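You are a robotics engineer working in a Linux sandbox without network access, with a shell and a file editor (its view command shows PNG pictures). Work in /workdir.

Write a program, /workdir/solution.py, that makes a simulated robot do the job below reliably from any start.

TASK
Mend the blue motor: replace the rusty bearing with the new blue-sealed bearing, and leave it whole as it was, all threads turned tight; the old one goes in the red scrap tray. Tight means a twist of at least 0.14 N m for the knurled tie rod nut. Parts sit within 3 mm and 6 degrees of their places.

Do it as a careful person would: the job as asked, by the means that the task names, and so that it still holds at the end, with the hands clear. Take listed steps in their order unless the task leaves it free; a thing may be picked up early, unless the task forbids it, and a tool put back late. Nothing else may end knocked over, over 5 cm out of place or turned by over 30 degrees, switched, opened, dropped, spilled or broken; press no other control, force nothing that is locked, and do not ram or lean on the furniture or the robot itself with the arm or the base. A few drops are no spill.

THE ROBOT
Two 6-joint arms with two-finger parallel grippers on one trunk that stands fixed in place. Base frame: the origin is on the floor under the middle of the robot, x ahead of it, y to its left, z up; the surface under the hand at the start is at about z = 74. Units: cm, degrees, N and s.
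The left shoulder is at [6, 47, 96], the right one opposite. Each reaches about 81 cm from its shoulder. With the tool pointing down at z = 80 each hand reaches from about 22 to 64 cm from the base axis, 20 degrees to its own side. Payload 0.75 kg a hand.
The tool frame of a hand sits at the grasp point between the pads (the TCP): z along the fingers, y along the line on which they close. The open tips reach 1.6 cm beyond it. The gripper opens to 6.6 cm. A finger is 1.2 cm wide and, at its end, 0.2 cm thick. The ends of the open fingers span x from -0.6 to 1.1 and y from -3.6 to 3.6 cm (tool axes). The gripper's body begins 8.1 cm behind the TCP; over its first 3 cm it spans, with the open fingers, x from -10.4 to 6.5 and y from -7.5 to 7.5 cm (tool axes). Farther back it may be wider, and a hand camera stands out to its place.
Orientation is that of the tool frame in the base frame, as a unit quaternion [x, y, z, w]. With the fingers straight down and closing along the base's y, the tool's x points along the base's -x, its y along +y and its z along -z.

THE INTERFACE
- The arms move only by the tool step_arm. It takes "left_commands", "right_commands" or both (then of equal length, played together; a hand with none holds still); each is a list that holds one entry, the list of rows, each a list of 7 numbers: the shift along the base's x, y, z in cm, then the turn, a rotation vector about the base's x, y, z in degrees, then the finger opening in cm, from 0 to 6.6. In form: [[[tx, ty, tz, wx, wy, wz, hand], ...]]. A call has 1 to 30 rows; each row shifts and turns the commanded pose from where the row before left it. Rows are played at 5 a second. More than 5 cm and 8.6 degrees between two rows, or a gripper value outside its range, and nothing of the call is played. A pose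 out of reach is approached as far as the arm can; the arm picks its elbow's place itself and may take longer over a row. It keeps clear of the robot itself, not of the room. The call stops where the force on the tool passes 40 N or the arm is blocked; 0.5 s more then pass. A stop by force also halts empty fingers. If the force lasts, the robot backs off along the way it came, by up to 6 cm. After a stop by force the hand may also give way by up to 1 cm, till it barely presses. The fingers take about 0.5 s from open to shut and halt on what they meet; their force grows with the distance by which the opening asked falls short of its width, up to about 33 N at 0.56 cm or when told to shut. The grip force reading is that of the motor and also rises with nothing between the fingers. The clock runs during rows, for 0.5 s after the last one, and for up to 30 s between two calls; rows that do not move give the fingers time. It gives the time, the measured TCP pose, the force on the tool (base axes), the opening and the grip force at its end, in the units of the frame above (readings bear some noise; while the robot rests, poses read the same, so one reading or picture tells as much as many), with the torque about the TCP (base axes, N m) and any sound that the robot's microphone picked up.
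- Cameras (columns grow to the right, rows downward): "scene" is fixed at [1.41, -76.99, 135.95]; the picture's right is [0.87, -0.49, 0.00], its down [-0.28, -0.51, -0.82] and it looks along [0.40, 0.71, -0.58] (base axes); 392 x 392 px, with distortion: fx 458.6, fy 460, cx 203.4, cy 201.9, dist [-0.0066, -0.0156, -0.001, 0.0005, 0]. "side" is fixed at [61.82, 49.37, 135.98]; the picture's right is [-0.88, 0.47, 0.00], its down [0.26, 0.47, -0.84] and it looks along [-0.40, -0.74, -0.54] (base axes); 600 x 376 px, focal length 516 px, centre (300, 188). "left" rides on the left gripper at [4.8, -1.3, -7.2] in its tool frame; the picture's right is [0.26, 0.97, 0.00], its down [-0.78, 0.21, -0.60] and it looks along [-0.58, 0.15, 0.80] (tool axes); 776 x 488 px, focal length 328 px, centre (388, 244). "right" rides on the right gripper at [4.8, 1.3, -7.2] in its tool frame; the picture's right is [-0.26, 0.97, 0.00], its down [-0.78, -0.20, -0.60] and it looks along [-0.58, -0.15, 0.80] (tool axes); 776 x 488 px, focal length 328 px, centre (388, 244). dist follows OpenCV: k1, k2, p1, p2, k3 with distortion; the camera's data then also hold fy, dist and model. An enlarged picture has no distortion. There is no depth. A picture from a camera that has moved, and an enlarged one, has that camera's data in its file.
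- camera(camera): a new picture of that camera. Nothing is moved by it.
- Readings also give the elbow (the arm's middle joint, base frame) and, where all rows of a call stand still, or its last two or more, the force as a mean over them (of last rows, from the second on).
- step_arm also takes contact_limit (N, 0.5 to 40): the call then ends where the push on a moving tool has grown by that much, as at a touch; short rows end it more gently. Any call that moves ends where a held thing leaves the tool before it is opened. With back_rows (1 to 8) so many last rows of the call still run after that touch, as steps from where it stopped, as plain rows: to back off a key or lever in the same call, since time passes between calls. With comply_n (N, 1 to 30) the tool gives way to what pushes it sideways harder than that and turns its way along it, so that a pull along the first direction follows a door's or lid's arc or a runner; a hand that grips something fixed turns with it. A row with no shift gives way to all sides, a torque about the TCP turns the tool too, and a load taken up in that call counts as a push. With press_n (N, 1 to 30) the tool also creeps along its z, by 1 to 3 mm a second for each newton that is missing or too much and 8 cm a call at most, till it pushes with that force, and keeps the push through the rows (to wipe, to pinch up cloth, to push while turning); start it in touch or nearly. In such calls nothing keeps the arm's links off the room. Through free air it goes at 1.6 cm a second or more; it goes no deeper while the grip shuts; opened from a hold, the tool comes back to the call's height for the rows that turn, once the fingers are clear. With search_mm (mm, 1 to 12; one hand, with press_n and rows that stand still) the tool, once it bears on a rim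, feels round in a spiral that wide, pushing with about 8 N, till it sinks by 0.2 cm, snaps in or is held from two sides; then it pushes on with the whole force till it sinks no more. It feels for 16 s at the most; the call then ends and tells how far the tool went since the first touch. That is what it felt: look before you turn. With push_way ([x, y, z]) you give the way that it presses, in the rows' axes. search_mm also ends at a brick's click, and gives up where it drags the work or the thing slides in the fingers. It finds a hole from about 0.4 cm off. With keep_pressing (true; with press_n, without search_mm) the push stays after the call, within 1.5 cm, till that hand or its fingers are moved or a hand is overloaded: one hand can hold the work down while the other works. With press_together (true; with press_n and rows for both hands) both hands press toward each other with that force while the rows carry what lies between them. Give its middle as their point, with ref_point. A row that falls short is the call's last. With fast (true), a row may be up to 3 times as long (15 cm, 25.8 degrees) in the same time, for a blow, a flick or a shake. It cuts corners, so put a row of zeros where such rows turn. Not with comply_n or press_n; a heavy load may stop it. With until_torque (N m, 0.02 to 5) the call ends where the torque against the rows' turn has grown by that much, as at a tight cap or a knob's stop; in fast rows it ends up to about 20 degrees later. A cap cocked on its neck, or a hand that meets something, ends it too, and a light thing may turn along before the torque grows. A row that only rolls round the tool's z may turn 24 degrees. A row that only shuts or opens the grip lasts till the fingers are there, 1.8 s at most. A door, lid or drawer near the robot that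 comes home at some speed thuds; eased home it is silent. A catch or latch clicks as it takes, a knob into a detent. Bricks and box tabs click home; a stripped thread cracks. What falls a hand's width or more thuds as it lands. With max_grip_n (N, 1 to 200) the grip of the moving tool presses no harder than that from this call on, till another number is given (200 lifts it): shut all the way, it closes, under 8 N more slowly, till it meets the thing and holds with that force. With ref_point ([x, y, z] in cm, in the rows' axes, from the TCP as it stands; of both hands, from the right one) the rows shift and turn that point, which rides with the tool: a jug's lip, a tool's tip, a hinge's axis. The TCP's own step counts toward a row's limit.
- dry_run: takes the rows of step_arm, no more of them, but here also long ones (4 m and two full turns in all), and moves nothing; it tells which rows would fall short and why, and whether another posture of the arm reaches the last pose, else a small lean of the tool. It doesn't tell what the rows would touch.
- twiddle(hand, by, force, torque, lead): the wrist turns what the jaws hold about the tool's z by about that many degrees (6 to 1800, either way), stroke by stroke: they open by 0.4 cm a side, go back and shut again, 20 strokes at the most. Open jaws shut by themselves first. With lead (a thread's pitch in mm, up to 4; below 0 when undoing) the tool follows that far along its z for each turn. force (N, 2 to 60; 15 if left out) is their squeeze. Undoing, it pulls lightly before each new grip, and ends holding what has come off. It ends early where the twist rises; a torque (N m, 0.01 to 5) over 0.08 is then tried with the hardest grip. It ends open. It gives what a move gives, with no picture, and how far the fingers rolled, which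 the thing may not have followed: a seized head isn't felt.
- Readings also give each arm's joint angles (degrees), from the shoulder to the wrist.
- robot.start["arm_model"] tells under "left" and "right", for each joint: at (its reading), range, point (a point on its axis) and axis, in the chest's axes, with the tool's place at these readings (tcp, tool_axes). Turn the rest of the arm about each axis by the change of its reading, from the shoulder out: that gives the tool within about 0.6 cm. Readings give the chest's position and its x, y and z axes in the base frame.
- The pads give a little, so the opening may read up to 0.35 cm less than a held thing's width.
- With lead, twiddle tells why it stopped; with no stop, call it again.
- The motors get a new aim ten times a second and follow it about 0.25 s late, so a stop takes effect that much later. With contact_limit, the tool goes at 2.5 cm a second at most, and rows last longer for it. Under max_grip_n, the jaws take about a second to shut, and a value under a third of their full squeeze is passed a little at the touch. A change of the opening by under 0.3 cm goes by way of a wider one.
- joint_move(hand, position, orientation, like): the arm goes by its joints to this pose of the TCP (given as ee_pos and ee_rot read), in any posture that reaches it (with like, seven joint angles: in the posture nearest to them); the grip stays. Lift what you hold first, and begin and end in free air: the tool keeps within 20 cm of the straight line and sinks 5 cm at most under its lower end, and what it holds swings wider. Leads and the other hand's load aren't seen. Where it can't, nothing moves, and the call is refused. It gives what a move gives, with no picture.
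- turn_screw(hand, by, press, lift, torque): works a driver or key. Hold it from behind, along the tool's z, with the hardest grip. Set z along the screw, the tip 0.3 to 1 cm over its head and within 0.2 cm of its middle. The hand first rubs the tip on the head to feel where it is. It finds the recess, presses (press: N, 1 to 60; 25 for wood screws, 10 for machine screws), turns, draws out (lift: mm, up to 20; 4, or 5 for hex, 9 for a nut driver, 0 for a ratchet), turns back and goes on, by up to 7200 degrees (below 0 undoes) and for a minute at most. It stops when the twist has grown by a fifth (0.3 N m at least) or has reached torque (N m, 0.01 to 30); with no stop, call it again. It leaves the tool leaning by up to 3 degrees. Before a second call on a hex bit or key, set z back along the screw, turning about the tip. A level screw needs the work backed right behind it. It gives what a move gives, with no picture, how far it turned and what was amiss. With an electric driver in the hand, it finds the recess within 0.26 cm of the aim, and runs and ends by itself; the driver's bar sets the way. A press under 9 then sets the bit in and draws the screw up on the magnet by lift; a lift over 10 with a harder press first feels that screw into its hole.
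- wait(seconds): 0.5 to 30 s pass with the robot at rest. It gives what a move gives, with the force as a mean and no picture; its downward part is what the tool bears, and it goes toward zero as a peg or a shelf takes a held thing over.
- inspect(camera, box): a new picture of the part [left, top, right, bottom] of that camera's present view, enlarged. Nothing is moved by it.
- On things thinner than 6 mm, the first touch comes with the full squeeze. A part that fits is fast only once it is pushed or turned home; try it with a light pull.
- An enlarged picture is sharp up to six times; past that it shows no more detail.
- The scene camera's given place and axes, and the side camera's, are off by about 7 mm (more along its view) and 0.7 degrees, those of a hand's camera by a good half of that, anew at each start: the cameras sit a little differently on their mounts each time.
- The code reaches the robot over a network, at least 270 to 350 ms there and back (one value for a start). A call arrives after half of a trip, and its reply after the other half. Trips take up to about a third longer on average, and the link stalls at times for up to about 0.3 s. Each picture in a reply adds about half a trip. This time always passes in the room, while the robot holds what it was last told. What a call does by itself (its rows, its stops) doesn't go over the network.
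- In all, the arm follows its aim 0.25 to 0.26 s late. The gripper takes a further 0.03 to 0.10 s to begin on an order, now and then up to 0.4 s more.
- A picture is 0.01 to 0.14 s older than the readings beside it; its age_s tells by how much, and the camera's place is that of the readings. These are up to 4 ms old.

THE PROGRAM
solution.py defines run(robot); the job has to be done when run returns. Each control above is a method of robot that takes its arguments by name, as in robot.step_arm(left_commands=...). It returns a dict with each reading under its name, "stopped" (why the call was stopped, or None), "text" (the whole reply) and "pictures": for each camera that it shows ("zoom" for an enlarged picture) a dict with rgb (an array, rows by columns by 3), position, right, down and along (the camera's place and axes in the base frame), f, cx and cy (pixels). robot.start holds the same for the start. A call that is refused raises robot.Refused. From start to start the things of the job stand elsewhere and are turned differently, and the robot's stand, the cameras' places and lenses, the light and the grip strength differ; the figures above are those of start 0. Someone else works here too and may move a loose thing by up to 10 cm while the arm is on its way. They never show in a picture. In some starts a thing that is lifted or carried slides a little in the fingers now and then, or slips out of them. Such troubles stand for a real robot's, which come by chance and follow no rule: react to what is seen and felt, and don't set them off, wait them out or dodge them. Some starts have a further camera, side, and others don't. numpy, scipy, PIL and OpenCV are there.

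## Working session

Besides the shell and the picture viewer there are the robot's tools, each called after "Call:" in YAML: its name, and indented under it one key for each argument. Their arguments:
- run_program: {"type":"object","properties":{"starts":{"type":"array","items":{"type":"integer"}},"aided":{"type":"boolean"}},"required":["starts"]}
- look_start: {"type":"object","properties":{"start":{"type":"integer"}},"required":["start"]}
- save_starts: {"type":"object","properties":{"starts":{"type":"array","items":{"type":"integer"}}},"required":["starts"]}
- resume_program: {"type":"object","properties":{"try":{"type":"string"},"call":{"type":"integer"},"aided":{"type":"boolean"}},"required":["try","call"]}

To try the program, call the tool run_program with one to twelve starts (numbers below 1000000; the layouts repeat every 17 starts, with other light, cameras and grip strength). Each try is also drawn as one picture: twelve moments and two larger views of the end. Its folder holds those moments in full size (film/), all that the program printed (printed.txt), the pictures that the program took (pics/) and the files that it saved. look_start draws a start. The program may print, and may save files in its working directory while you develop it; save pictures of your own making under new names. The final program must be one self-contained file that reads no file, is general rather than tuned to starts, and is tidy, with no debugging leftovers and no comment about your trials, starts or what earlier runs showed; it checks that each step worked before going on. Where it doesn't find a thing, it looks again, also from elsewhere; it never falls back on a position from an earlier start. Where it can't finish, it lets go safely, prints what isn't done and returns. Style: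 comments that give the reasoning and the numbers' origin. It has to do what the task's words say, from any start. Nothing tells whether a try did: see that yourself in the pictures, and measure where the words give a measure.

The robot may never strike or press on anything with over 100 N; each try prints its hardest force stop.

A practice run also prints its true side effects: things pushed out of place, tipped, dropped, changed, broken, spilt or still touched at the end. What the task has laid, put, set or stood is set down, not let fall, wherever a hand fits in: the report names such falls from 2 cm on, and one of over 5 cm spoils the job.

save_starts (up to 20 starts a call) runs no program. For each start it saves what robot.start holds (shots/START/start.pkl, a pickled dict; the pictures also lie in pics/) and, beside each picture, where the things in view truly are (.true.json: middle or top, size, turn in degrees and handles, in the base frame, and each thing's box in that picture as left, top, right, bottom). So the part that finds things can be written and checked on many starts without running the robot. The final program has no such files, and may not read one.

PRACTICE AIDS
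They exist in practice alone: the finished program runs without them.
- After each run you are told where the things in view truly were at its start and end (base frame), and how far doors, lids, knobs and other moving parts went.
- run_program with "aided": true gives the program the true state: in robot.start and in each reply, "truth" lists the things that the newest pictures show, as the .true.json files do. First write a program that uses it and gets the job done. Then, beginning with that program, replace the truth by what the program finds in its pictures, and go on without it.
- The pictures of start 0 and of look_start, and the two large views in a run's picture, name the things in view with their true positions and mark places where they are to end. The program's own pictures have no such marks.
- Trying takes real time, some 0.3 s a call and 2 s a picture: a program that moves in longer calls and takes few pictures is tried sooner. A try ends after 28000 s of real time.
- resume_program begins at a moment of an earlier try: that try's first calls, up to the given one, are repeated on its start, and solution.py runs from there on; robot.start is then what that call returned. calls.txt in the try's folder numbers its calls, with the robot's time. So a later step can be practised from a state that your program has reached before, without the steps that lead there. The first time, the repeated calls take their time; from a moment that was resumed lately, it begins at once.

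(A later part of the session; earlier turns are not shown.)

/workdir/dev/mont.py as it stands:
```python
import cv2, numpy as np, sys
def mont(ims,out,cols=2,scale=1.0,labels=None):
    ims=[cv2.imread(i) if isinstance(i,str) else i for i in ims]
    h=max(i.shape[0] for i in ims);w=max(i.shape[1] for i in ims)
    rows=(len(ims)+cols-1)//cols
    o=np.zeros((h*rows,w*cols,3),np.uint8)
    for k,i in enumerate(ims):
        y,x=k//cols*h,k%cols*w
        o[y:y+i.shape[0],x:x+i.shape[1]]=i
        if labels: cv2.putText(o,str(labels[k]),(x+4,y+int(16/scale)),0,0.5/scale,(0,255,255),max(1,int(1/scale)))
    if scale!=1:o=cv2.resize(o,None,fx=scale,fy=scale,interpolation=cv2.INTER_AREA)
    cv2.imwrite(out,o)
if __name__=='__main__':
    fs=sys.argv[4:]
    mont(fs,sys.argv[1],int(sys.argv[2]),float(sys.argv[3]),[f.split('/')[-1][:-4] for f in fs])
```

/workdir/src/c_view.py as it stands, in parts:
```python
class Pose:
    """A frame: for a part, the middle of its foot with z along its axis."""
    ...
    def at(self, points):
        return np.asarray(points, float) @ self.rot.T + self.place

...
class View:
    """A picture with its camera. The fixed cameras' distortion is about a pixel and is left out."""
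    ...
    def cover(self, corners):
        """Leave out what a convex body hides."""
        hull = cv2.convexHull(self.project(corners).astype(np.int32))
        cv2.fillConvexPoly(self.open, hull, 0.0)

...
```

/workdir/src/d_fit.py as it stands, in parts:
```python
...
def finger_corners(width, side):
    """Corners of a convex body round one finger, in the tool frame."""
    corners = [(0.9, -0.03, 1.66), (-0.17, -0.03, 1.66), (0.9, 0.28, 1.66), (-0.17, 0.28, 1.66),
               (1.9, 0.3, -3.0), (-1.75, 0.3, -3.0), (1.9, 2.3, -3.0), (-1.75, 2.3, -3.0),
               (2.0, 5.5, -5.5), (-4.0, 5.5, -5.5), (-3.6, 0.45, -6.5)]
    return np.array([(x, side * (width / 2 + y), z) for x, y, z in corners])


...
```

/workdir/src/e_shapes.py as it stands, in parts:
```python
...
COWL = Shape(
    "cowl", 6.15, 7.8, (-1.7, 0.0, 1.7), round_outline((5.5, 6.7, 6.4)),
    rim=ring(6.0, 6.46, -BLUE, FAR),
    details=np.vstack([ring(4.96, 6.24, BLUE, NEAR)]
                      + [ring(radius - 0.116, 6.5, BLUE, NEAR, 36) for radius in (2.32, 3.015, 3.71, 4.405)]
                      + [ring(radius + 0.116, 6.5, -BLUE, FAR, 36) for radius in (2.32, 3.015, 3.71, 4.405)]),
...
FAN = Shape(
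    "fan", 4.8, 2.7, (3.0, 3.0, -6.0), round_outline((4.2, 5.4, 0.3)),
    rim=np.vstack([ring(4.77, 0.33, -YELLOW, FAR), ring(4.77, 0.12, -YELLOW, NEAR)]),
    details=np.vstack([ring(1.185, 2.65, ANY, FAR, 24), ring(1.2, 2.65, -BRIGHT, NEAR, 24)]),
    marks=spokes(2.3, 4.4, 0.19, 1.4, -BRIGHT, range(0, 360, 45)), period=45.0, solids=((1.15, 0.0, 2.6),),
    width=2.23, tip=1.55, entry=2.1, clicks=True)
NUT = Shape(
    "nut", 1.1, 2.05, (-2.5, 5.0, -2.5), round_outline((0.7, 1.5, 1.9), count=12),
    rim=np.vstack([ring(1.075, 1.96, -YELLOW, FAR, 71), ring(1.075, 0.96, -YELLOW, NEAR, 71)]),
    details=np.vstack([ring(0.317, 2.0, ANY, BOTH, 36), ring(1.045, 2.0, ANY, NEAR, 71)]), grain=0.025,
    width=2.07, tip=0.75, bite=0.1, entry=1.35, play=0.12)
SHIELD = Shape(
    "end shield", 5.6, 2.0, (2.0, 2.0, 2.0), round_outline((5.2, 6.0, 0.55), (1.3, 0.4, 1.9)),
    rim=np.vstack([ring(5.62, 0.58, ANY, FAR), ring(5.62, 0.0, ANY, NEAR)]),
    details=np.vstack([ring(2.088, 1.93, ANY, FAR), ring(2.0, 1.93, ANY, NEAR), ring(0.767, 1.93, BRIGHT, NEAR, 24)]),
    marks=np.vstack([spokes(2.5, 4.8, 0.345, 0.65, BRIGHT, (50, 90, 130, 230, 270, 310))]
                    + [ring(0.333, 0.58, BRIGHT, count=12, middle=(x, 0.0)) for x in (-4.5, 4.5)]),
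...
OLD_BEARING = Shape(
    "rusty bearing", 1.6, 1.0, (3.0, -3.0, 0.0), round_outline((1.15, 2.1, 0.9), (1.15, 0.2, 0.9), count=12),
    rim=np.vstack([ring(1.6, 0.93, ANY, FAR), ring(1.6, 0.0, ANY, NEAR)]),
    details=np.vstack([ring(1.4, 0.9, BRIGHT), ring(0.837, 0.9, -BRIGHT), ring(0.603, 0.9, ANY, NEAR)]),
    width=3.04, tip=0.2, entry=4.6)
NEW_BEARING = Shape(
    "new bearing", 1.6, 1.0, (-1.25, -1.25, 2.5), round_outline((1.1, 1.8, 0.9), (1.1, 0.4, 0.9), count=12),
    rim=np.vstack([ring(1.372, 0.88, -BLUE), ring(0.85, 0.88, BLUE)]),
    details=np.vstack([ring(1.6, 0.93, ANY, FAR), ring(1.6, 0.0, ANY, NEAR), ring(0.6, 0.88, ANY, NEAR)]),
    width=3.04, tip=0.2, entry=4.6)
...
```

```bash
cd /workdir && ls runs | tail -8; cat runs/020_start5/log.txt | cut -c1-260
```

```text
015_start5
016_start2
017_start2
018_start2
019_start2
020_start0
020_start2
020_start5
[0 t0] survey []
  [6 t10] examine cowl -> True [36.38  9.54 83.69] y-0.9 t0.0 q1.00 slant[ 4.37 -1.4   0.  ] T[37.0, 10.0, 87.5] y-90.0 t0 pic2 fits[0.14, 1.0]
  [14 t23] sighting scrap tray -> [ 33.98 -24.06  74.09] y108.0 t0.0 q2.42 
  [14 t23] sighting new bearing -> [30.08 -3.29 74.09] y0.0 t0.0 q0.75 
[14 t23] survey  -> cowl leaflet [64.78 -3.66 74.09] y8.0 t0.0 q1.86 tray [ 33.98 -24.06  74.09] y108.0 t0.0 q2.42 T[33.7, -24.9, 75.5] y-69.0 t0 new [30.08 -3.29 74.09] y0.0 t0.0 q0.75 cams [(array([-0.05, -0.11, -0.24]), np.float64(0.99)), (array([-0.79, -0.
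[14 t23] park [cowl]
    [17 t35] examine cowl -> True [36.52  9.56 83.82] y-0.7 t0.0 q0.91 slant[ 4.43 -1.18 -0.01] T[37.0, 10.0, 87.5] y-90.0 t0 pic6 fits[0.91, 0.91]
    [19 t38] examine cowl -> True [36.51  9.57 83.79] y-0.3 t0.0 q0.88 slant[ 4.25 -0.91 -0.02] T[37.0, 10.0, 87.5] y-90.0 t0 pic7 fits[0.87, 0.88]
  [20 t41] approach cowl -> True roll 5 lean 0.3 stretch 50.2 miss [ 0.02  0.12 -0.01]
      ! 22  ['heard: pop']
  [22 t47] set_down [left,[26.38 25.54 74.09] y0.0 t0.0 q1.00]
    [28 t59] sink cowl -> -0.01 F[-7.  6. 21.] T[26.7, 25.6, 77.9] y-91.0 t0
    [30 t63] release cowl -> None F[-1.  1. -6.] T[26.7, 25.6, 77.9] y-91.0 t0
[30 t63] park [fan]
    [33 t68] examine fan -> True [36.53  9.55 87.09] y-0.5 t0.0 q0.91 slant[ 4.03 -1.34 -0.  ] T[37.0, 10.0, 88.3] y-90.0 t0 pic8 fits[0.9, 0.91]
    [35 t71] examine fan -> True [36.58  9.57 87.07] y0.1 t0.0 q0.87 slant[ 4.   -1.22 -0.  ] T[37.0, 10.0, 88.3] y-90.0 t0 pic9 fits[0.87, 0.86]
  [36 t74] approach fan -> True roll 6 lean 0.2 stretch 49.8 miss [-0.03  0.02  0.05]
      ! 38  ['heard: pop']
  [38 t79] set_down [left,[40.51 27.57 74.19] y45.0 t0.0 q1.00]
    [45 t92] sink fan -> -0.09 F[-1.  2. 17.] T[40.6, 27.7, 75.3] y-46.0 t0
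    [47 t96] release fan -> None F[-0. -0. -6.] T[40.6, 27.7, 75.3] y-46.0 t0
[50 t102] examine end shield -> True [36.49  9.55 84.02] y-90.1 t0.0 q0.63 slant[ 4.24 -0.68 -0.03] T[37.0, 10.0, 85.0] y-90.0 t0 pic10 fits[0.63, 0.63]
[50 t102] park [nut]
    [52 t107] examine nut -> True [36.58 13.98 84.92] y-90.1 t0.0 q0.94 slant[ 4.19 -0.66 -0.03] T[37.0, 14.5, 85.6] y-90.0 t0 pic11 fits[0.93, 0.94]
    [54 t110] examine nut -> True [36.64 14.   84.86] y-90.1 t0.0 q0.91 slant[ 4.19 -0.63 -0.03] T[37.0, 14.5, 85.6] y-90.0 t0 pic12 fits[0.91, 0.91]
  [55 t113] approach nut -> True roll 92 lean 0.1 stretch 45.6 miss [ 0.06 -0.07 -0.07]
  [55 t113] unscrew [left,nut]
  [84 t204] set_down [left,[50.51 21.57 74.19] y-135.0 t0.0 q1.00]
    [91 t218] sink nut -> 0.22 F[-7.  3. 12.] T[50.6, 21.7, 75.1] y-9.0 t4
    [93 t222] release nut -> None F[ 3. -2. -5.] T[50.6, 21.7, 75.0] y-9.0 t0
[93 t222] park [nut]
    [96 t229] examine nut -> True [36.46  5.03 84.86] y-90.1 t0.0 q0.93 slant[ 4.15 -0.61 -0.03] T[37.0, 5.5, 85.6] y-90.0 t0 pic13 fits[0.93, 0.91]
    [98 t231] examine nut -> True [36.53  5.02 84.88] y-90.1 t0.0 q0.92 slant[ 4.15 -0.59 -0.03] T[37.0, 5.5, 85.6] y-90.0 t0 pic14 fits[0.92, 0.92]
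  [99 t234] approach nut -> True roll 84 lean 0.3 stretch 52.1 miss [-0.02  0.01 -0.03]
  [99 t234] unscrew [left,nut]
  [130 t329] set_down [left,[52.51 29.57 74.19] y180.0 t0.0 q1.00]
    [139 t348] sink nut -> 0.01 F[-6.  2.  6.] T[52.6, 29.5, 75.1] y-49.0 t3
    [141 t352] release nut -> None F[-0. -1. -5.] T[52.5, 29.4, 75.0] y-49.0 t0
[141 t352] park [end shield]
    [144 t359] examine end shield -> True [36.55  9.55 84.11] y-90.1 t0.0 q0.70 slant[ 3.94 -1.09 -0.01] T[37.0, 10.0, 85.0] y-90.0 t0 pic15 fits[0.7, 0.7]
    [146 t362] examine end shield -> True [36.62  9.57 84.18] y-89.7 t0.0 q0.81 slant[ 3.92 -1.22 -0.  ] T[37.0, 10.0, 85.0] y-90.0 t0 pic16 fits[0.8, 0.81]
  [147 t365] approach end shield -> True roll 6 lean 0.2 stretch 49.0 miss [-0.06  0.06 -0.03]
  [149 t371] set_down [left,[34.51 39.57 74.19] y-60.0 t0.0 q1.00]
    [157 t387] sink end shield -> -0.33 F[ 1.  2. 24.] T[34.7, 39.3, 75.0] y-60.0 t0
    [159 t391] release end shield -> None F[-0.  0. -6.] T[34.8, 39.4, 75.0] y-60.0 t0
[159 t391] scrap [rusty bearing]
    [163 t400] examine rusty bearing -> True [36.61  9.56 84.59] y-89.7 t0.0 q0.87 slant[ 3.92 -1.23 -0.  ] T[37.0, 10.0, 84.9] y-90.0 t0 pic17 fits[0.87, 0.26]
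    [165 t402] examine rusty bearing -> True [36.61  9.6  84.6 ] y-89.7 t0.0 q0.90 slant[ 3.91 -1.24 -0.  ] T[37.0, 10.0, 84.9] y-90.0 t0 pic18 fits[0.85, 0.9]
  [166 t405] approach rusty bearing -> True roll 6 lean 0.3 stretch 49.1 miss [ 0.01  0.01 -0.02]
  [168 t410] set_down [left,[22.51 -2.43 74.19] y135.0 t0.0 q1.00]
    [177 t427] sink rusty bearing -> -0.06 F[-2.  4.  9.] T[23.1, -2.2, 74.5] y134.0 t1
    [179 t431] release rusty bearing -> None F[-1.  0. -5.] T[23.1, -2.2, 74.5] y134.0 t0
    [187 t451] examine rusty bearing -> True [23.03 -1.92 74.26] y135.0 t0.0 q0.67 slant[1.01 0.28 0.  ] T[23.1, -2.2, 74.5] y134.0 t0 pic19 fits[0.16, 0.67]
    [189 t453] examine rusty bearing -> True [23.01 -1.93 74.19] y135.0 t0.0 q0.75 slant[ 0.97  0.91 -0.01] T[23.1, -2.2, 74.5] y134.0 t0 pic20 fits[0.75, 0.75]
  [191 t457] approach rusty bearing -> True roll 110 lean 0.3 stretch 48.3 miss [-0.04  0.13  0.07]
  [197 t470] set_down [right,[ 33.98 -24.86  74.49] y-12.0 t0.0 q0.60]
    [203 t480] sink rusty bearing -> -0.06 F[-3. -2. 15.] T[33.9, -25.1, 74.9] y-13.0 t0
    [205 t484] release rusty bearing -> None F[-0.  0. -6.] T[33.9, -25.1, 74.9] y-13.0 t0
[205 t484] fit [new bearing]
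    [211 t498] examine new bearing -> True [30.23 -3.33 73.7 ] y-0.0 t0.0 q0.87 slant[ 2.76 -3.09  0.07] T[30.8, -3.1, 74.5] y103.0 t0 pic22 fits[0.87, 0.86]
    [213 t501] examine new bearing -> True [30.17 -3.31 73.77] y-0.0 t0.0 q0.92 slant[ 3.29 -2.95  0.05] T[30.8, -3.1, 74.5] y103.0 t0 pic23 fits[0.92, 0.92]
  [214 t504] approach new bearing -> True roll 80 lean 19.9 stretch 54.2 miss [-0.    0.14 -0.07]
  [216 t508] insert [left]
    [220 t516] measure_hold new bearing -> [36.68  9.75 90.05] y-59.5 t0.8 q0.86 inhand[0.61 0.01 1.78] turn[-0.06 -0.53  0.02] T[36.9, 9.9, 90.1] y43.0 t1 pic24
    [234 t539] sink new bearing -> 0.16 F[-2.  5. 14.] T[37.0, 10.0, 84.9] y43.0 t1
    [235 t539] measure_hold new bearing -> [36.88  9.91 84.81] y-59.4 t1.0 q0.70 inhand[ 0.67 -0.    1.71] turn[-0.12  1.15  0.05] T[37.0, 10.0, 84.9] y43.0 t0 pic25
  [237 t544] release new bearing -> None F[-0.  0. -5.] T[37.0, 10.0, 84.9] y43.0 t0
  [238 t544] examine new bearing -> True [36.89  9.85 84.79] y-59.4 t0.0 q0.91 slant[ 2.96 -1.56  0.02] T[37.0, 10.0, 84.9] y43.0 t0 pic26 fits[0.91, 0.91]
Traceback (most recent call last):
  File "hook", line 82, in run
  File "solution.py", line 1183, in run
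    Job(robot).work()
    ~~~~~~~~~~~~~~~^^
  File "solution.py", line 1170, in work
    self.fit(part)
    ~~~~~~~~^^^^^^
  File "hook", line 57, in g
  File "solution.py", line 1102, in fit
    raise Trouble(f"the {part.shape.name} is {norm(miss.place):.2f} cm off its seat")
<run_path>.Trouble: the new bearing is 0.41 cm off its seat

END t 543.7 calls 238 pics 27 cpu 21
```

```bash
cd /workdir && cat runs/020_start2/log.txt | cut -c1-260; echo; cat runs/020_start0/log.txt | cut -c1-260
```

```text
[0 t0] survey []
  [6 t10] examine cowl -> True [37.14 15.02 83.48] y-0.5 t0.0 q0.96 slant[-1.72  1.82  0.  ] T[37.0, 15.0, 87.5] y-90.0 t0 pic2 fits[0.95, 0.96]
  [14 t22] sighting scrap tray -> [ 33.54 -14.98  73.88] y108.0 t0.0 q1.48 
  [14 t22] sighting new bearing -> [38.31  0.09 73.88] y0.0 t0.0 q1.16 
[14 t22] survey  -> cowl leaflet [70.34 -8.98 73.88] y0.0 t0.0 q1.93 tray [ 33.54 -14.98  73.88] y108.0 t0.0 q1.48 T[33.8, -16.3, 75.5] y-65.0 t0 new [38.31  0.09 73.88] y0.0 t0.0 q1.16 cams [(array([ 0.05,  0.6 , -0.4 ]), np.float64(0.97)), (array([-0.56,  0.
[14 t22] park [cowl]
    [17 t35] examine cowl -> True [37.12 14.97 83.51] y-0.7 t0.0 q0.95 slant[-1.68  1.8   0.  ] T[37.0, 15.0, 87.5] y-90.0 t0 pic6 fits[0.95, 0.92]
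    [19 t38] examine cowl -> True [37.11 15.01 83.5 ] y-1.0 t0.0 q0.91 slant[-1.64  1.89  0.  ] T[37.0, 15.0, 87.5] y-90.0 t0 pic7 fits[0.89, 0.91]
  [20 t40] approach cowl -> True roll -0 lean 0.1 stretch 47.6 miss [ 0.06 -0.07 -0.08]
      ! 22  ['heard: pop']
  [22 t46] set_down [left,[47.14 31.02 73.88] y30.0 t0.0 q1.00]
    [28 t58] sink cowl -> 0.03 F[-8.  4.  8.] T[47.2, 31.0, 77.9] y-58.0 t0
    [30 t61] release cowl -> None F[-0. -1. -5.] T[47.2, 31.0, 77.9] y-58.0 t0
[30 t61] park [fan]
    [33 t67] examine fan -> True [37.14 15.   86.78] y-0.9 t0.0 q0.91 slant[-1.86  1.69 -0.  ] T[37.0, 15.0, 88.3] y-90.0 t0 pic8 fits[0.91, 0.91]
    [35 t70] examine fan -> True [37.16 15.01 86.73] y-1.2 t0.0 q0.86 slant[-1.77  1.62 -0.  ] T[37.0, 15.0, 88.3] y-90.0 t0 pic9 fits[0.86, 0.32]
  [36 t73] approach fan -> True roll -0 lean 0.1 stretch 47.1 miss [ 0.02  0.05 -0.  ]
      ! 38  ['heard: pop']
  [38 t77] set_down [left,[33.11 33.01 73.9 ] y30.0 t0.0 q1.00]
    [45 t90] sink fan -> -0.00 F[-5.  3. 26.] T[33.2, 33.0, 75.3] y-58.0 t0
    [47 t94] release fan -> None F[-0.  2. -5.] T[33.2, 33.0, 75.3] y-58.0 t0
[50 t100] examine end shield -> True [37.11 14.99 83.75] y-50.9 t0.0 q0.60 slant[-1.62  2.18  0.01] T[37.0, 15.0, 85.0] y-90.0 t0 pic10 fits[0.6, 0.6]
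[50 t100] park [nut]
    [52 t105] examine nut -> False  slant[-1.62  2.18  0.01] T[37.0, 19.5, 85.6] y-90.0 t0 pic11 fits[0.12, 0.3]
    [52 t105] search [nut]
      [54 t110] sighting nut -> None 
      [57 t114] sighting nut -> None 
      [60 t120] sighting nut -> None 
      [63 t125] sighting nut -> None 
      [66 t130] sighting nut -> None 
      [69 t135] sighting nut -> None 
      [72 t142] sighting nut -> None 
      [75 t146] sighting nut -> None 
      [78 t152] sighting nut -> None 
      [81 t158] sighting nut -> None 
      [84 t162] sighting nut -> None 
      [87 t168] sighting nut -> None 
      [90 t174] sighting nut -> None 
      [93 t178] sighting nut -> None 
      [96 t184] sighting nut -> None 
Traceback (most recent call last):
  File "hook", line 82, in run
  File "solution.py", line 1183, in run
    Job(robot).work()
    ~~~~~~~~~~~~~~~^^
  File "solution.py", line 1164, in work
    self.park(nut)
    ~~~~~~~~~^^^^^
  File "hook", line 57, in g
  File "solution.py", line 1047, in park
    hand = self.fetch(part, [part.hand or self.worker])
  File "solution.py", line 985, in fetch
    if not self.approach(hand, part, grasp):
           ~~~~~~~~~~~~~^^^^^^^^^^^^^^^^^^^
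  File "hook", line 57, in g
  File "solution.py", line 954, in approach
    self.search(part)
    ~~~~~~~~~~~^^^^^^
  File "hook", line 57, in g
  File "solution.py", line 907, in search
    raise Trouble(f"the {part.shape.name} is nowhere to be seen")
<run_path>.Trouble: the nut is nowhere to be seen

END t 184.0 calls 96 pics 27 cpu 18

[0 t0] survey []
  [6 t10] examine cowl -> True [37.07  0.03 83.62] y2.8 t0.0 q0.96 slant[ 1.1  -0.78  0.  ] T[37.0, 0.0, 87.5] y-90.0 t0 pic2 fits[0.14, 0.96]
  [14 t22] sighting scrap tray -> [ 33.47 -23.37  74.02] y72.0 t0.0 q2.19 
  [14 t22] sighting new bearing -> [ 46.87 -10.94  74.02] y0.0 t0.0 q0.66 
[14 t22] survey  -> cowl leaflet [ 64.27 -21.57  74.02] y-4.0 t0.0 q1.60 tray [ 33.47 -23.37  74.02] y72.0 t0.0 q2.19 T[32.5, -24.0, 75.5] y73.0 t0 new [ 46.87 -10.94  74.02] y0.0 t0.0 q0.66 cams [(array([ 0.07, -0.42,  0.01]), np.float64(0.96)), (array([ 0.19
[14 t22] park [cowl]
    [17 t35] examine cowl -> True [36.91 -0.06 83.63] y2.8 t0.0 q0.96 slant[ 1.01 -1.12  0.  ] T[37.0, 0.0, 87.5] y-90.0 t0 pic6 fits[0.96, 0.96]
    [19 t38] examine cowl -> True [36.89 -0.06 83.61] y3.0 t0.0 q0.87 slant[ 1.03 -0.92  0.  ] T[37.0, 0.0, 87.5] y-90.0 t0 pic7 fits[0.87, 0.87]
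  [20 t41] approach cowl -> True roll -0 lean 8.0 stretch 55.9 miss [ 0.07 -0.07  0.02]
      ! 22  ['heard: pop']
  [22 t47] set_down [left,[47.07 16.03 74.02] y30.0 t0.0 q1.00]
    [28 t58] sink cowl -> -0.05 F[-3.  1.  9.] T[47.1, 16.0, 77.9] y-63.0 t0
    [30 t62] release cowl -> None F[ 1. -1. -5.] T[47.2, 16.0, 77.9] y-63.0 t0
[30 t62] park [fan]
    [33 t68] examine fan -> True [36.9  -0.06 86.89] y2.7 t0.0 q0.91 slant[ 0.98 -0.93  0.  ] T[37.0, 0.0, 88.3] y-90.0 t0 pic8 fits[0.91, 0.91]
    [35 t70] examine fan -> True [36.88 -0.06 86.87] y2.9 t0.0 q0.88 slant[ 1.26 -1.06  0.  ] T[37.0, 0.0, 88.3] y-90.0 t0 pic9 fits[0.88, 0.88]
  [37 t75] approach fan -> True roll 59 lean 0.5 stretch 58.1 miss [ 0.03 -0.   -0.23]
      ! 39  ['heard: pop']
  [39 t79] set_down [left,[32.89 17.94 74.01] y-15.0 t0.0 q1.00]
    [47 t95] sink fan -> -0.20 F[-1.  1.  8.] T[32.9, 18.1, 75.4] y-108.0 t1
    [49 t99] release fan -> None F[ 4. -4. -4.] T[32.9, 18.1, 75.3] y-108.0 t0
[52 t105] examine end shield -> True [36.86 -0.1  83.85] y-87.1 t0.0 q0.70 slant[ 0.93 -0.31 -0.  ] T[37.0, 0.0, 85.0] y-90.0 t0 pic10 fits[0.7, 0.7]
[52 t105] park [nut]
    [54 t110] examine nut -> True [36.77  4.38 84.63] y-87.1 t0.0 q0.96 slant[ 0.9 -0.3 -0. ] T[37.0, 4.5, 85.6] y-90.0 t0 pic11 fits[0.96, 0.96]
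    [57 t115] examine nut -> True [36.84  4.41 84.63] y-87.1 t0.0 q0.95 slant[ 0.91 -0.3  -0.  ] T[37.0, 4.5, 85.6] y-90.0 t0 pic12 fits[0.95, 0.95]
  [58 t118] approach nut -> True roll 87 lean 0.2 stretch 53.5 miss [-0.02  0.01  0.03]
  [58 t118] unscrew [left,nut]
  [89 t211] set_down [left,[40.89 27.94 74.01] y150.0 t0.0 q1.00]
    [98 t228] sink nut -> -0.07 F[-2.  1. 17.] T[40.9, 27.9, 75.1] y-78.0 t1
    [100 t232] release nut -> None F[ 1. -0. -5.] T[40.9, 27.9, 75.0] y-78.0 t0
[105 t244] examine end shield -> True [37.17 -0.4  83.82] y-92.8 t0.0 q0.73 slant[1.04 0.1  0.  ] T[37.0, 0.0, 85.0] y-90.0 t0 pic13 fits[0.24, 0.73]
[105 t244] park [nut]
    [107 t249] examine nut -> True [37.13 -4.87 84.48] y-87.1 t0.0 q0.97 slant[ 1.08  0.13 -0.  ] T[37.0, -4.5, 85.6] y-90.0 t0 pic14 fits[0.4, 0.97]
    [109 t251] examine nut -> True [37.16 -4.9  84.61] y-87.1 t0.0 q0.92 slant[ 1.1   0.14 -0.  ] T[37.0, -4.5, 85.6] y-90.0 t0 pic15 fits[0.92, 0.92]
  [110 t254] approach nut -> True roll 84 lean 0.2 stretch 53.8 miss [ 0.01 -0.01 -0.01]
  [110 t254] unscrew [right,nut]
  [140 t346] set_down [right,[ 48.89 -20.06  74.01] y165.0 t0.0 q1.00]
    [147 t361] sink nut -> -0.01 F[-1. -1. 11.] T[49.0, -19.7, 75.1] y-60.0 t1
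    [149 t365] release nut -> None F[ 0. -1. -5.] T[49.0, -19.7, 75.0] y-60.0 t0
[149 t365] park [end shield]
    [154 t377] examine end shield -> True [36.88 -0.09 83.88] y-86.9 t0.0 q0.73 slant[ 1.   -0.64 -0.  ] T[37.0, 0.0, 85.0] y-90.0 t0 pic16 fits[0.73, 0.73]
    [156 t380] examine end shield -> True [36.93 -0.1  83.94] y-87.0 t0.0 q0.68 slant[ 0.96 -0.87  0.  ] T[37.0, 0.0, 85.0] y-90.0 t0 pic17 fits[0.68, 0.68]
  [157 t383] approach end shield -> True roll -0 lean 4.1 stretch 56.0 miss [-0.01  0.03 -0.1 ]
  [159 t388] set_down [left,[30.89 31.94 74.01] y-60.0 t0.0 q1.00]
    [166 t403] sink end shield -> 0.15 F[-8.  5. 25.] T[31.0, 31.8, 75.0] y-64.0 t0
    [168 t407] release end shield -> None F[-0.  1. -6.] T[31.0, 31.8, 75.0] y-64.0 t0
[168 t407] scrap [rusty bearing]
    [172 t416] examine rusty bearing -> True [36.89 -0.07 84.38] y-87.0 t0.0 q0.82 slant[ 0.9  -0.88  0.  ] T[37.0, 0.0, 84.9] y-90.0 t0 pic18 fits[0.82, 0.2]
    [174 t419] examine rusty bearing -> True [36.92 -0.1  84.39] y-87.0 t0.0 q0.90 slant[ 0.87 -0.9   0.  ] T[37.0, 0.0, 84.9] y-90.0 t0 pic19 fits[0.88, 0.9]
  [177 t424] approach rusty bearing -> True roll -0 lean 0.1 stretch 57.5 miss [-0.05  0.01 -0.13]
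  [179 t429] set_down [left,[22.89 11.94 74.01] y150.0 t0.0 q1.00]
    [188 t446] sink rusty bearing -> -0.17 F[-6. 13. 27.] T[22.8, 12.2, 74.5] y151.0 t0
    [190 t450] release rusty bearing -> None F[ 1. -3. -5.] T[22.8, 12.2, 74.5] y151.0 t0
    [194 t456] examine rusty bearing -> True [22.66 11.99 73.96] y150.0 t0.0 q0.64 slant[ 0.48 -0.13 -0.  ] T[22.8, 12.2, 74.5] y151.0 t0 pic20 fits[0.63, 0.64]
    [196 t458] examine rusty bearing -> True [22.67 12.04 73.96] y150.0 t0.0 q0.76 slant[ 0.27  0.8  -0.  ] T[22.8, 12.2, 74.5] y151.0 t0 pic21 fits[0.76, 0.75]
  [197 t461] approach rusty bearing -> True roll -115 lean 0.1 stretch 38.4 miss [ 0.01  0.01 -0.07]
  [199 t465] set_down [left,[22.89 11.94 74.01] y150.0 t0.0 q1.00]
    [207 t478] sink rusty bearing -> -0.18 F[-5. 10. 21.] T[23.1, 11.9, 74.5] y151.0 t0
    [209 t482] release rusty bearing -> None F[ 2. -3. -4.] T[23.1, 11.9, 74.5] y151.0 t0
    [213 t488] examine rusty bearing -> True [22.88 11.75 73.99] y150.0 t0.0 q0.68 slant[ 0.55  0.56 -0.  ] T[23.1, 11.9, 74.5] y151.0 t0 pic22 fits[0.68, 0.66]
    [215 t490] examine rusty bearing -> True [22.97 11.76 73.95] y150.0 t0.0 q0.75 slant[ 0.25  0.71 -0.  ] T[23.1, 11.9, 74.5] y151.0 t0 pic23 fits[0.75, 0.75]
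  [219 t497] approach rusty bearing -> True roll -115 lean 0.1 stretch 38.7 miss [-0.11  0.04  0.  ]
  [221 t502] set_down [left,[22.89 11.94 74.01] y150.0 t0.0 q1.00]
    [228 t513] sink rusty bearing -> -0.09 F[-2.  5. 15.] T[23.1, 12.0, 74.5] y151.0 t0
    [230 t517] release rusty bearing -> None F[ 0.  0. -6.] T[23.1, 12.0, 74.5] y151.0 t0
    [234 t523] examine rusty bearing -> True [22.84 11.83 73.96] y150.0 t0.0 q0.71 slant[ 0.47  0.52 -0.  ] T[23.1, 12.0, 74.5] y151.0 t0 pic24 fits[0.71, 0.71]
    [236 t525] examine rusty bearing -> True [22.95 11.84 73.94] y150.0 t0.0 q0.79 slant[ 0.37  0.66 -0.  ] T[23.1, 12.0, 74.5] y151.0 t0 pic25 fits[0.79, 0.79]
  [237 t528] approach rusty bearing -> True roll -115 lean 0.1 stretch 38.7 miss [ 0.   -0.04  0.07]
  [239 t532] set_down [left,[22.89 11.94 74.01] y150.0 t0.0 q1.00]
      ! 240 stopped in row 6 (left hand): the held thing left the tool; the commanded pose is now the measured one []
Traceback (most recent call last):
  File "hook", line 82, in run
  File "solution.py", line 1183, in run
    Job(robot).work()
    ~~~~~~~~~~~~~~~^^
  File "solution.py", line 1167, in work
    self.scrap(old)
    ~~~~~~~~~~^^^^^
  File "hook", line 57, in g
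  File "solution.py", line 1053, in scrap
    hand = self.fetch(part, self.hands, tray.pose.shifted(UP * 0.4))
  File "solution.py", line 994, in fetch
    self.set_down(hand, self.free_spot(hand, min(hands, key=lambda hand: hand.distance(goal.place))))
    ~~~~~~~~~~~~~^^^^^^^^^^^^^^^^^^^^^^^^^^^^^^^^^^^^^^^^^^^^^^^^^^^^^^^^^^^^^^^^^^^^^^^^^^^^^^^^^^^^
  File "hook", line 57, in g
  File "solution.py", line 1023, in set_down
    self.travel(hand, tool.shifted(UP * 1.3), within=0.3)
    ~~~~~~~~~~~^^^^^^^^^^^^^^^^^^^^^^^^^^^^^^^^^^^^^^^^^^
  File "solution.py", line 771, in travel
    hand.go(hand.tool.shifted(UP * (height - hand.place[2])), pace=2.0)
    ~~~~~~~^^^^^^^^^^^^^^^^^^^^^^^^^^^^^^^^^^^^^^^^^^^^^^^^^^^^^^^^^^^^
  File "solution.py", line 616, in go
    return self.move(tool.place, self.slant.T @ tool.rot, **options)
           ~~~~~~~~~^^^^^^^^^^^^^^^^^^^^^^^^^^^^^^^^^^^^^^^^^^^^^^^^
  File "solution.py", line 183, in move
    raise Trouble(f"the {self.side} arm was stopped: {self.stopped}")
<run_path>.Trouble: the left arm was stopped: stopped in row 6 (left hand): the held thing left the tool; the commanded pose is now the measured one

END t 534.7 calls 240 pics 26 cpu 23
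```

```bash
cd /workdir && tail -12 runs/020_start0/spy.txt | cut -c1-300; echo; sed -n '214,238p' runs/020_start5/spy.txt | cut -c1-250; ls runs/020_start0; cat runs/020_start0/printed.txt | tail -30
```

```text
229 l t515.0 n4 [0.04, -0.17, 0.83, -0.59, -0.22, -0.23] 4.24  -> [22.57, 11.9, 75.73] F[0.84, -0.78, -1.18] Tz0.04 w4.26 g0.0   T[23.1, 12.0, 74.5] y151.0 t0
230 l t516.9 n5 [0.15, -0.24, 2.62, -0.76, -0.47, 0.01] 4.24  -> [22.53, 11.98, 77.72] F[0.2, 0.3, -5.7] Tz0.01 w4.26 g0.0   T[23.1, 12.0, 74.5] y151.0 t0
231 l t519.6 n6 [-0.1, 0.21, 4.81, 0.2, 0.1, 0.0] 4.24  -> [22.53, 12.04, 82.39] F[0.2, -0.2, -5.7] Tz-0.02 w4.26 g0.0   T[23.1, 12.0, 74.5] y151.0 t0
232 l t521.1 n3 [0.13, -0.03, 0.0, -0.31, 0.1, 0.6] 4.24  -> [22.52, 12.02, 82.43] F[0.2, -0.6, -5.3] Tz-0.03 w4.26 g0.1   T[23.1, 12.0, 74.5] y151.0 t0
233 l t522.6 n3 [-0.3, 0.42, -2.19, 1.67, 0.59, -0.37] 4.24  -> [22.54, 11.89, 81.6] F[-0.2, -0.9, 3.0] Tz-0.03 w4.26 g0.0   T[23.1, 12.0, 74.5] y151.0 t0
234 inspect {'camera': 'left', 'box': [205, 0, 594, 244]} pic24
235 l t525.3 n5 [-0.09, -0.13, -4.08, -0.25, 0.34, 0.16] 4.24  -> [22.42, 11.74, 77.36] F[0.3, -0.1, 3.1] Tz-0.06 w4.26 g0.0   T[23.1, 12.0, 74.5] y151.0 t0
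236 inspect {'camera': 'left', 'box': [287, 97, 518, 243]} pic25
237 l t527.9 n5 [0.32, 0.17, -1.67, 0.17, -0.42, -0.12] 4.24  -> [22.62, 11.8, 75.81] F[0.3, -0.6, 2.4] Tz0.05 w4.26 g0.1   T[23.1, 12.0, 74.5] y151.0 t0
238 l t530.0 n5 [-0.03, -0.44, 0.61, -0.74, -0.34, 0.09] 0.0  -> [22.59, 11.87, 75.79] F[0.12, 0.36, -0.19] Tz-0.02 w3.07 g33.2   T[23.1, 12.0, 74.5] y152.0 t0
239 l t532.1 n6 [0.19, -0.04, 1.94, -0.61, -0.02, 0.02] 0.0  -> [22.71, 11.84, 77.23] F[2.3, -5.8, -3.8] Tz-0.04 w3.07 g33.3   T[23.2, 12.0, 76.0] y152.0 t0
240 l t534.7 n6 [-0.02, -0.08, 5.4, -0.29, -0.25, -0.13] 0.0  -> [22.76, 11.84, 82.54] F[1.1, -2.5, -0.2] Tz0.04 w0.0 g25.2 stopped in row 6 (left hand): the held thing left the tool; the commanded pose is now the measured one  T[23.5, 13.4, 74.5] y153.0 t0

214 l t503.8 n5 [-0.57, 0.48, -2.26, 0.66, 0.05, -0.14] 4.24  -> [30.1, -3.19, 75.69] F[1.1, -0.6, 2.5] Tz0.07 w4.26 g0.2   T[30.8, -3.1, 74.5] y103.0 t0
215 l t506.0 n5 [0.34, -0.36, 1.12, -1.31, -0.27, 0.58] 0.0  -> [30.1, -3.19, 75.7] F[0.35, -0.73, 0.03] Tz-0.03 w3.07 g27.0   T[30.8, -3.0, 74.5] y104.0 t0
216 l t508.1 n6 [0.12, -0.54, 2.76, -1.11, -0.49, -0.58] 0.0  -> [30.21, -3.6, 77.67] F[4.2, -11.7, -4.8] Tz0.08 w3.07 g26.8   T[30.9, -3.4, 76.5] y104.0 t1
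217 l t511.3 n11 [-0.17, 0.45, 15.52, -0.91, -0.2, 0.27] 0.0  -> [30.18, -3.6, 92.77] F[0.4, -1.0, -4.9] Tz-0.01 w3.07 g26.5   T[30.9, -3.3, 91.6] y105.0 t1
218 l t514.4 n11 [6.51, 13.5, -0.97, 0.27, -8.5, -59.22] 0.0  -> [36.65, 9.61, 93.15] F[6.8, -7.1, -1.3] Tz-0.05 w3.07 g27.0   T[36.9, 9.8, 91.3] y43.0 t2
219 l t515.9 n3 [-0.15, -0.04, -2.3, 1.42, 1.03, -0.26] 0.0  -> [36.64, 9.77, 91.93] F[0.9, 0.1, 2.2] Tz0.04 w3.07 g27.0   T[36.9, 9.9, 90.1] y43.0 t1
220 inspect {'camera': 'left', 'box': [291, 112, 498, 242]} pic24
221 l t518.1 n3 [0.24, -0.34, 0.53, -0.18, 0.16, 0.01] 0.0  -> [36.73, 9.69, 91.98] F[-5.4, 5.2, -1.4] Tz0.03 w3.07 g26.8   T[37.0, 9.8, 90.2] y43.0 t1
222 l t519.6 n3 [-0.15, -0.14, -0.02, 0.01, 0.1, -0.23] 0.0  -> [36.59, 9.58, 91.99] F[-5.0, 6.0, -1.0] Tz0.0 w3.07 g27.0   T[36.8, 9.7, 90.2] y43.0 t1
223 l t520.9 n2 [-0.19, 0.35, -0.99, 0.64, 0.17, 0.02] 0.0  -> [36.7, 9.57, 91.55] F[1.8, -1.5, 2.8] Tz0.01 w3.07 g27.3   T[36.9, 9.7, 89.8] y43.0 t1
224 l t522.7 n4 [-0.03, -0.02, -0.48, -0.08, 0.1, 0.06] 0.0  -> [36.65, 9.63, 90.99] F[2.0, 0.1, 2.4] Tz-0.05 w3.07 g26.8   T[36.9, 9.8, 89.2] y43.0 t1
225 l t524.0 n2 [0.14, 0.11, -0.48, 0.0, 0.0, 0.21] 0.0  -> [36.8, 9.73, 90.48] F[0.9, -1.4, 2.8] Tz-0.01 w3.07 g26.4   T[37.0, 9.9, 88.7] y43.0 t1
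226 l t525.3 n2 [-0.14, -0.11, -0.49, 0.0, 0.0, -0.21] 0.0  -> [36.82, 9.73, 90.03] F[0.2, -0.5, 4.0] Tz-0.04 w3.07 g26.9   T[37.0, 9.9, 88.3] y43.0 t1
227 l t527.1 n4 [0.0, -0.0, -0.49, 0.0, 0.0, -0.0] 0.0  -> [36.84, 9.74, 89.57] F[1.3, 0.5, 3.3] Tz-0.03 w3.07 g27.0   T[37.0, 9.9, 87.8] y43.0 t1
228 l t528.8 n4 [-0.02, -0.02, -0.48, -0.04, 0.04, -0.1] 0.0  -> [36.81, 9.75, 89.1] F[1.0, -0.6, 3.7] Tz-0.03 w3.07 g26.7   T[37.0, 9.9, 87.3] y43.0 t1
229 l t530.6 n4 [0.0, -0.0, -0.49, -0.04, 0.06, 0.18] 0.0  -> [36.84, 9.86, 88.52] F[1.1, 0.5, 2.9] Tz-0.03 w3.07 g26.8   T[37.0, 10.0, 86.8] y43.0 t1
230 l t532.3 n4 [0.0, -0.0, -0.49, 0.04, -0.06, -0.17] 0.0  -> [36.84, 9.85, 88.02] F[0.6, 0.8, 2.2] Tz-0.07 w3.07 g27.1   T[37.0, 10.0, 86.2] y43.0 t1
231 l t534.1 n4 [0.0, -0.0, -0.49, 0.0, 0.0, 0.0] 0.0  -> [36.83, 9.84, 87.62] F[0.7, 0.1, 2.8] Tz-0.03 w3.07 g27.1   T[37.0, 10.0, 85.9] y43.0 t1
232 l t535.9 n4 [0.0, -0.0, -0.49, 0.0, 0.0, 0.0] 0.0  -> [36.84, 9.86, 87.13] F[1.0, -0.7, 2.7] Tz-0.04 w3.07 g27.1   T[37.0, 10.0, 85.4] y43.0 t1
233 l t537.6 n4 [0.0, 0.0, -0.49, 0.0, 0.0, 0.0] 0.0  -> [36.88, 9.89, 86.67] F[0.5, 1.8, 6.3] Tz0.01 w3.07 g26.5   T[37.0, 10.0, 84.9] y43.0 t1
234 l t539.3 n4 [0.0, 0.0, -0.49, 0.0, 0.0, 0.0] 0.0  -> [36.91, 9.87, 86.65] F[-1.6, 5.3, 13.9] Tz0.0 w3.07 g26.9   T[37.0, 10.0, 84.9] y43.0 t1
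235 inspect {'camera': 'left', 'box': [290, 113, 499, 245]} pic25
236 l t541.8 n4 [0.71, 0.11, 1.5, -0.85, -1.16, 0.62] 4.24  -> [36.95, 9.86, 86.71] F[2.12, -2.12, -1.95] Tz0.04 w4.27 g0.1   T[37.0, 10.0, 84.9] y43.0 t0
237 l t543.7 n5 [0.22, -0.18, 3.12, -0.93, -1.09, -0.05] 4.24  -> [36.99, 9.83, 89.13] F[-0.1, 0.1, -4.8] Tz0.02 w4.27 g0.1   T[37.0, 10.0, 84.9] y43.0 t0
238 inspect {'camera': 'left', 'box': [288, 49, 514, 191]} pic26
calls.txt
film
film.png
log.txt
pics
printed.txt
solution.py
spy.pkl
spy.txt
CRASH ^^^^^^^^^^^^^^^^^^^^^^^^^^^^^^^^^^^^^^^^
  File "solution.py", line 183, in move
    raise Trouble(f"the {self.side} arm was stopped: {self.stopped}")
<run_path>.Trouble: the left arm was stopped: stopped in row 6 (left hand): the held thing left the tool; the commanded pose is now the measured one
```

View /workdir/runs/020_start0/film.png

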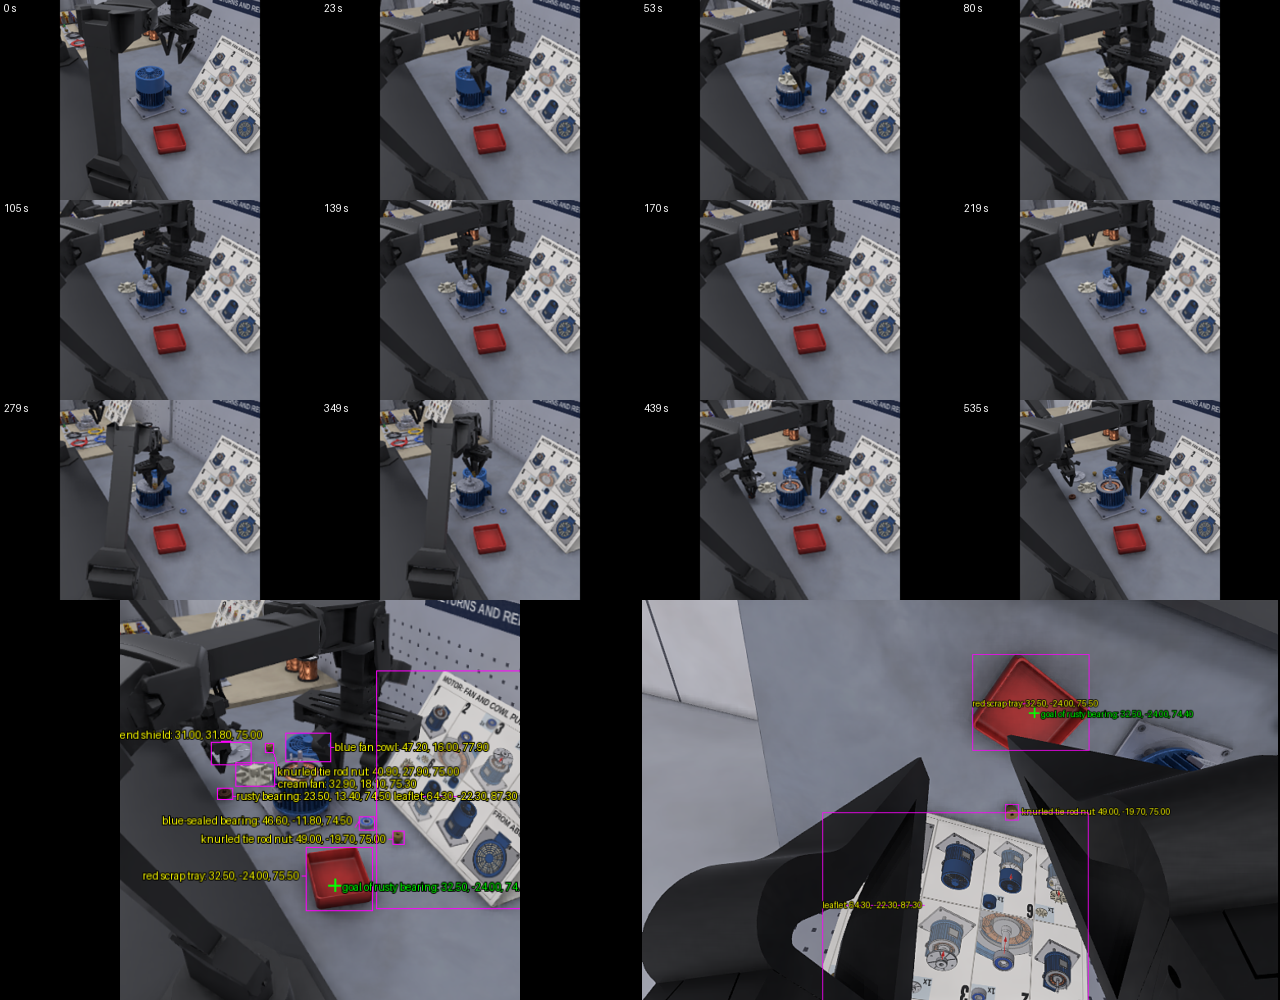

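```bash
cd /workdir && cat > dev/rec.py <<'E'
from lib import *
def load(run,start):
    return pickle.load(open(f'/workdir/runs/{run:03d}_start{start}/spy.pkl','rb'))
def image(D,i): return cv2.imdecode(D['pics'][i]['pic']['rgb'],1)
def fits(D,i=None,shape=None): return [f for f in D['fits'] if (i is None or f['pic']==i) and (shape is None or f['shape']==shape)]
def viewof(D,f):
    p=dict(D['pics'][f['pic']]['pic']);p['rgb']=image(D,f['pic'])[...,::-1]
    v=View(p,Pose(*f['camera']))
    for s in(-1,1):v.cover(Pose(*f['tool']).at(finger_corners(f['width'],s)))
    return v
SH={s.name:s for s in (COWL,FAN,NUT,SHIELD,OLD_BEARING,NEW_BEARING)}
def show(run,start,ids,out='/workdir/pics/o.png',cols=2,scale=1.0,g=.75):
    D=load(run,start)
    mont([(255*(image(D,i)/255)**g).astype(np.uint8) for i in ids],out,cols,scale,ids)
if __name__=='__main__':
    ids=[int(x) for x in sys.argv[3:]]
    show(int(sys.argv[1]),sys.argv[2],ids,cols=2 if len(ids)<=6 else 3,scale=1.0 if len(ids)<=4 else .75 if len(ids)<=6 else .6)
E
cd dev && python3 - <<'E'
from rec import *
D=load(20,5);E=load(20,2)
mont([(255*(x/255)**.75).astype(np.uint8) for x in (image(D,24),image(D,17),image(E,10),image(D,12))],'/workdir/pics/o.png',2)
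E
```

```text
(no output)
```

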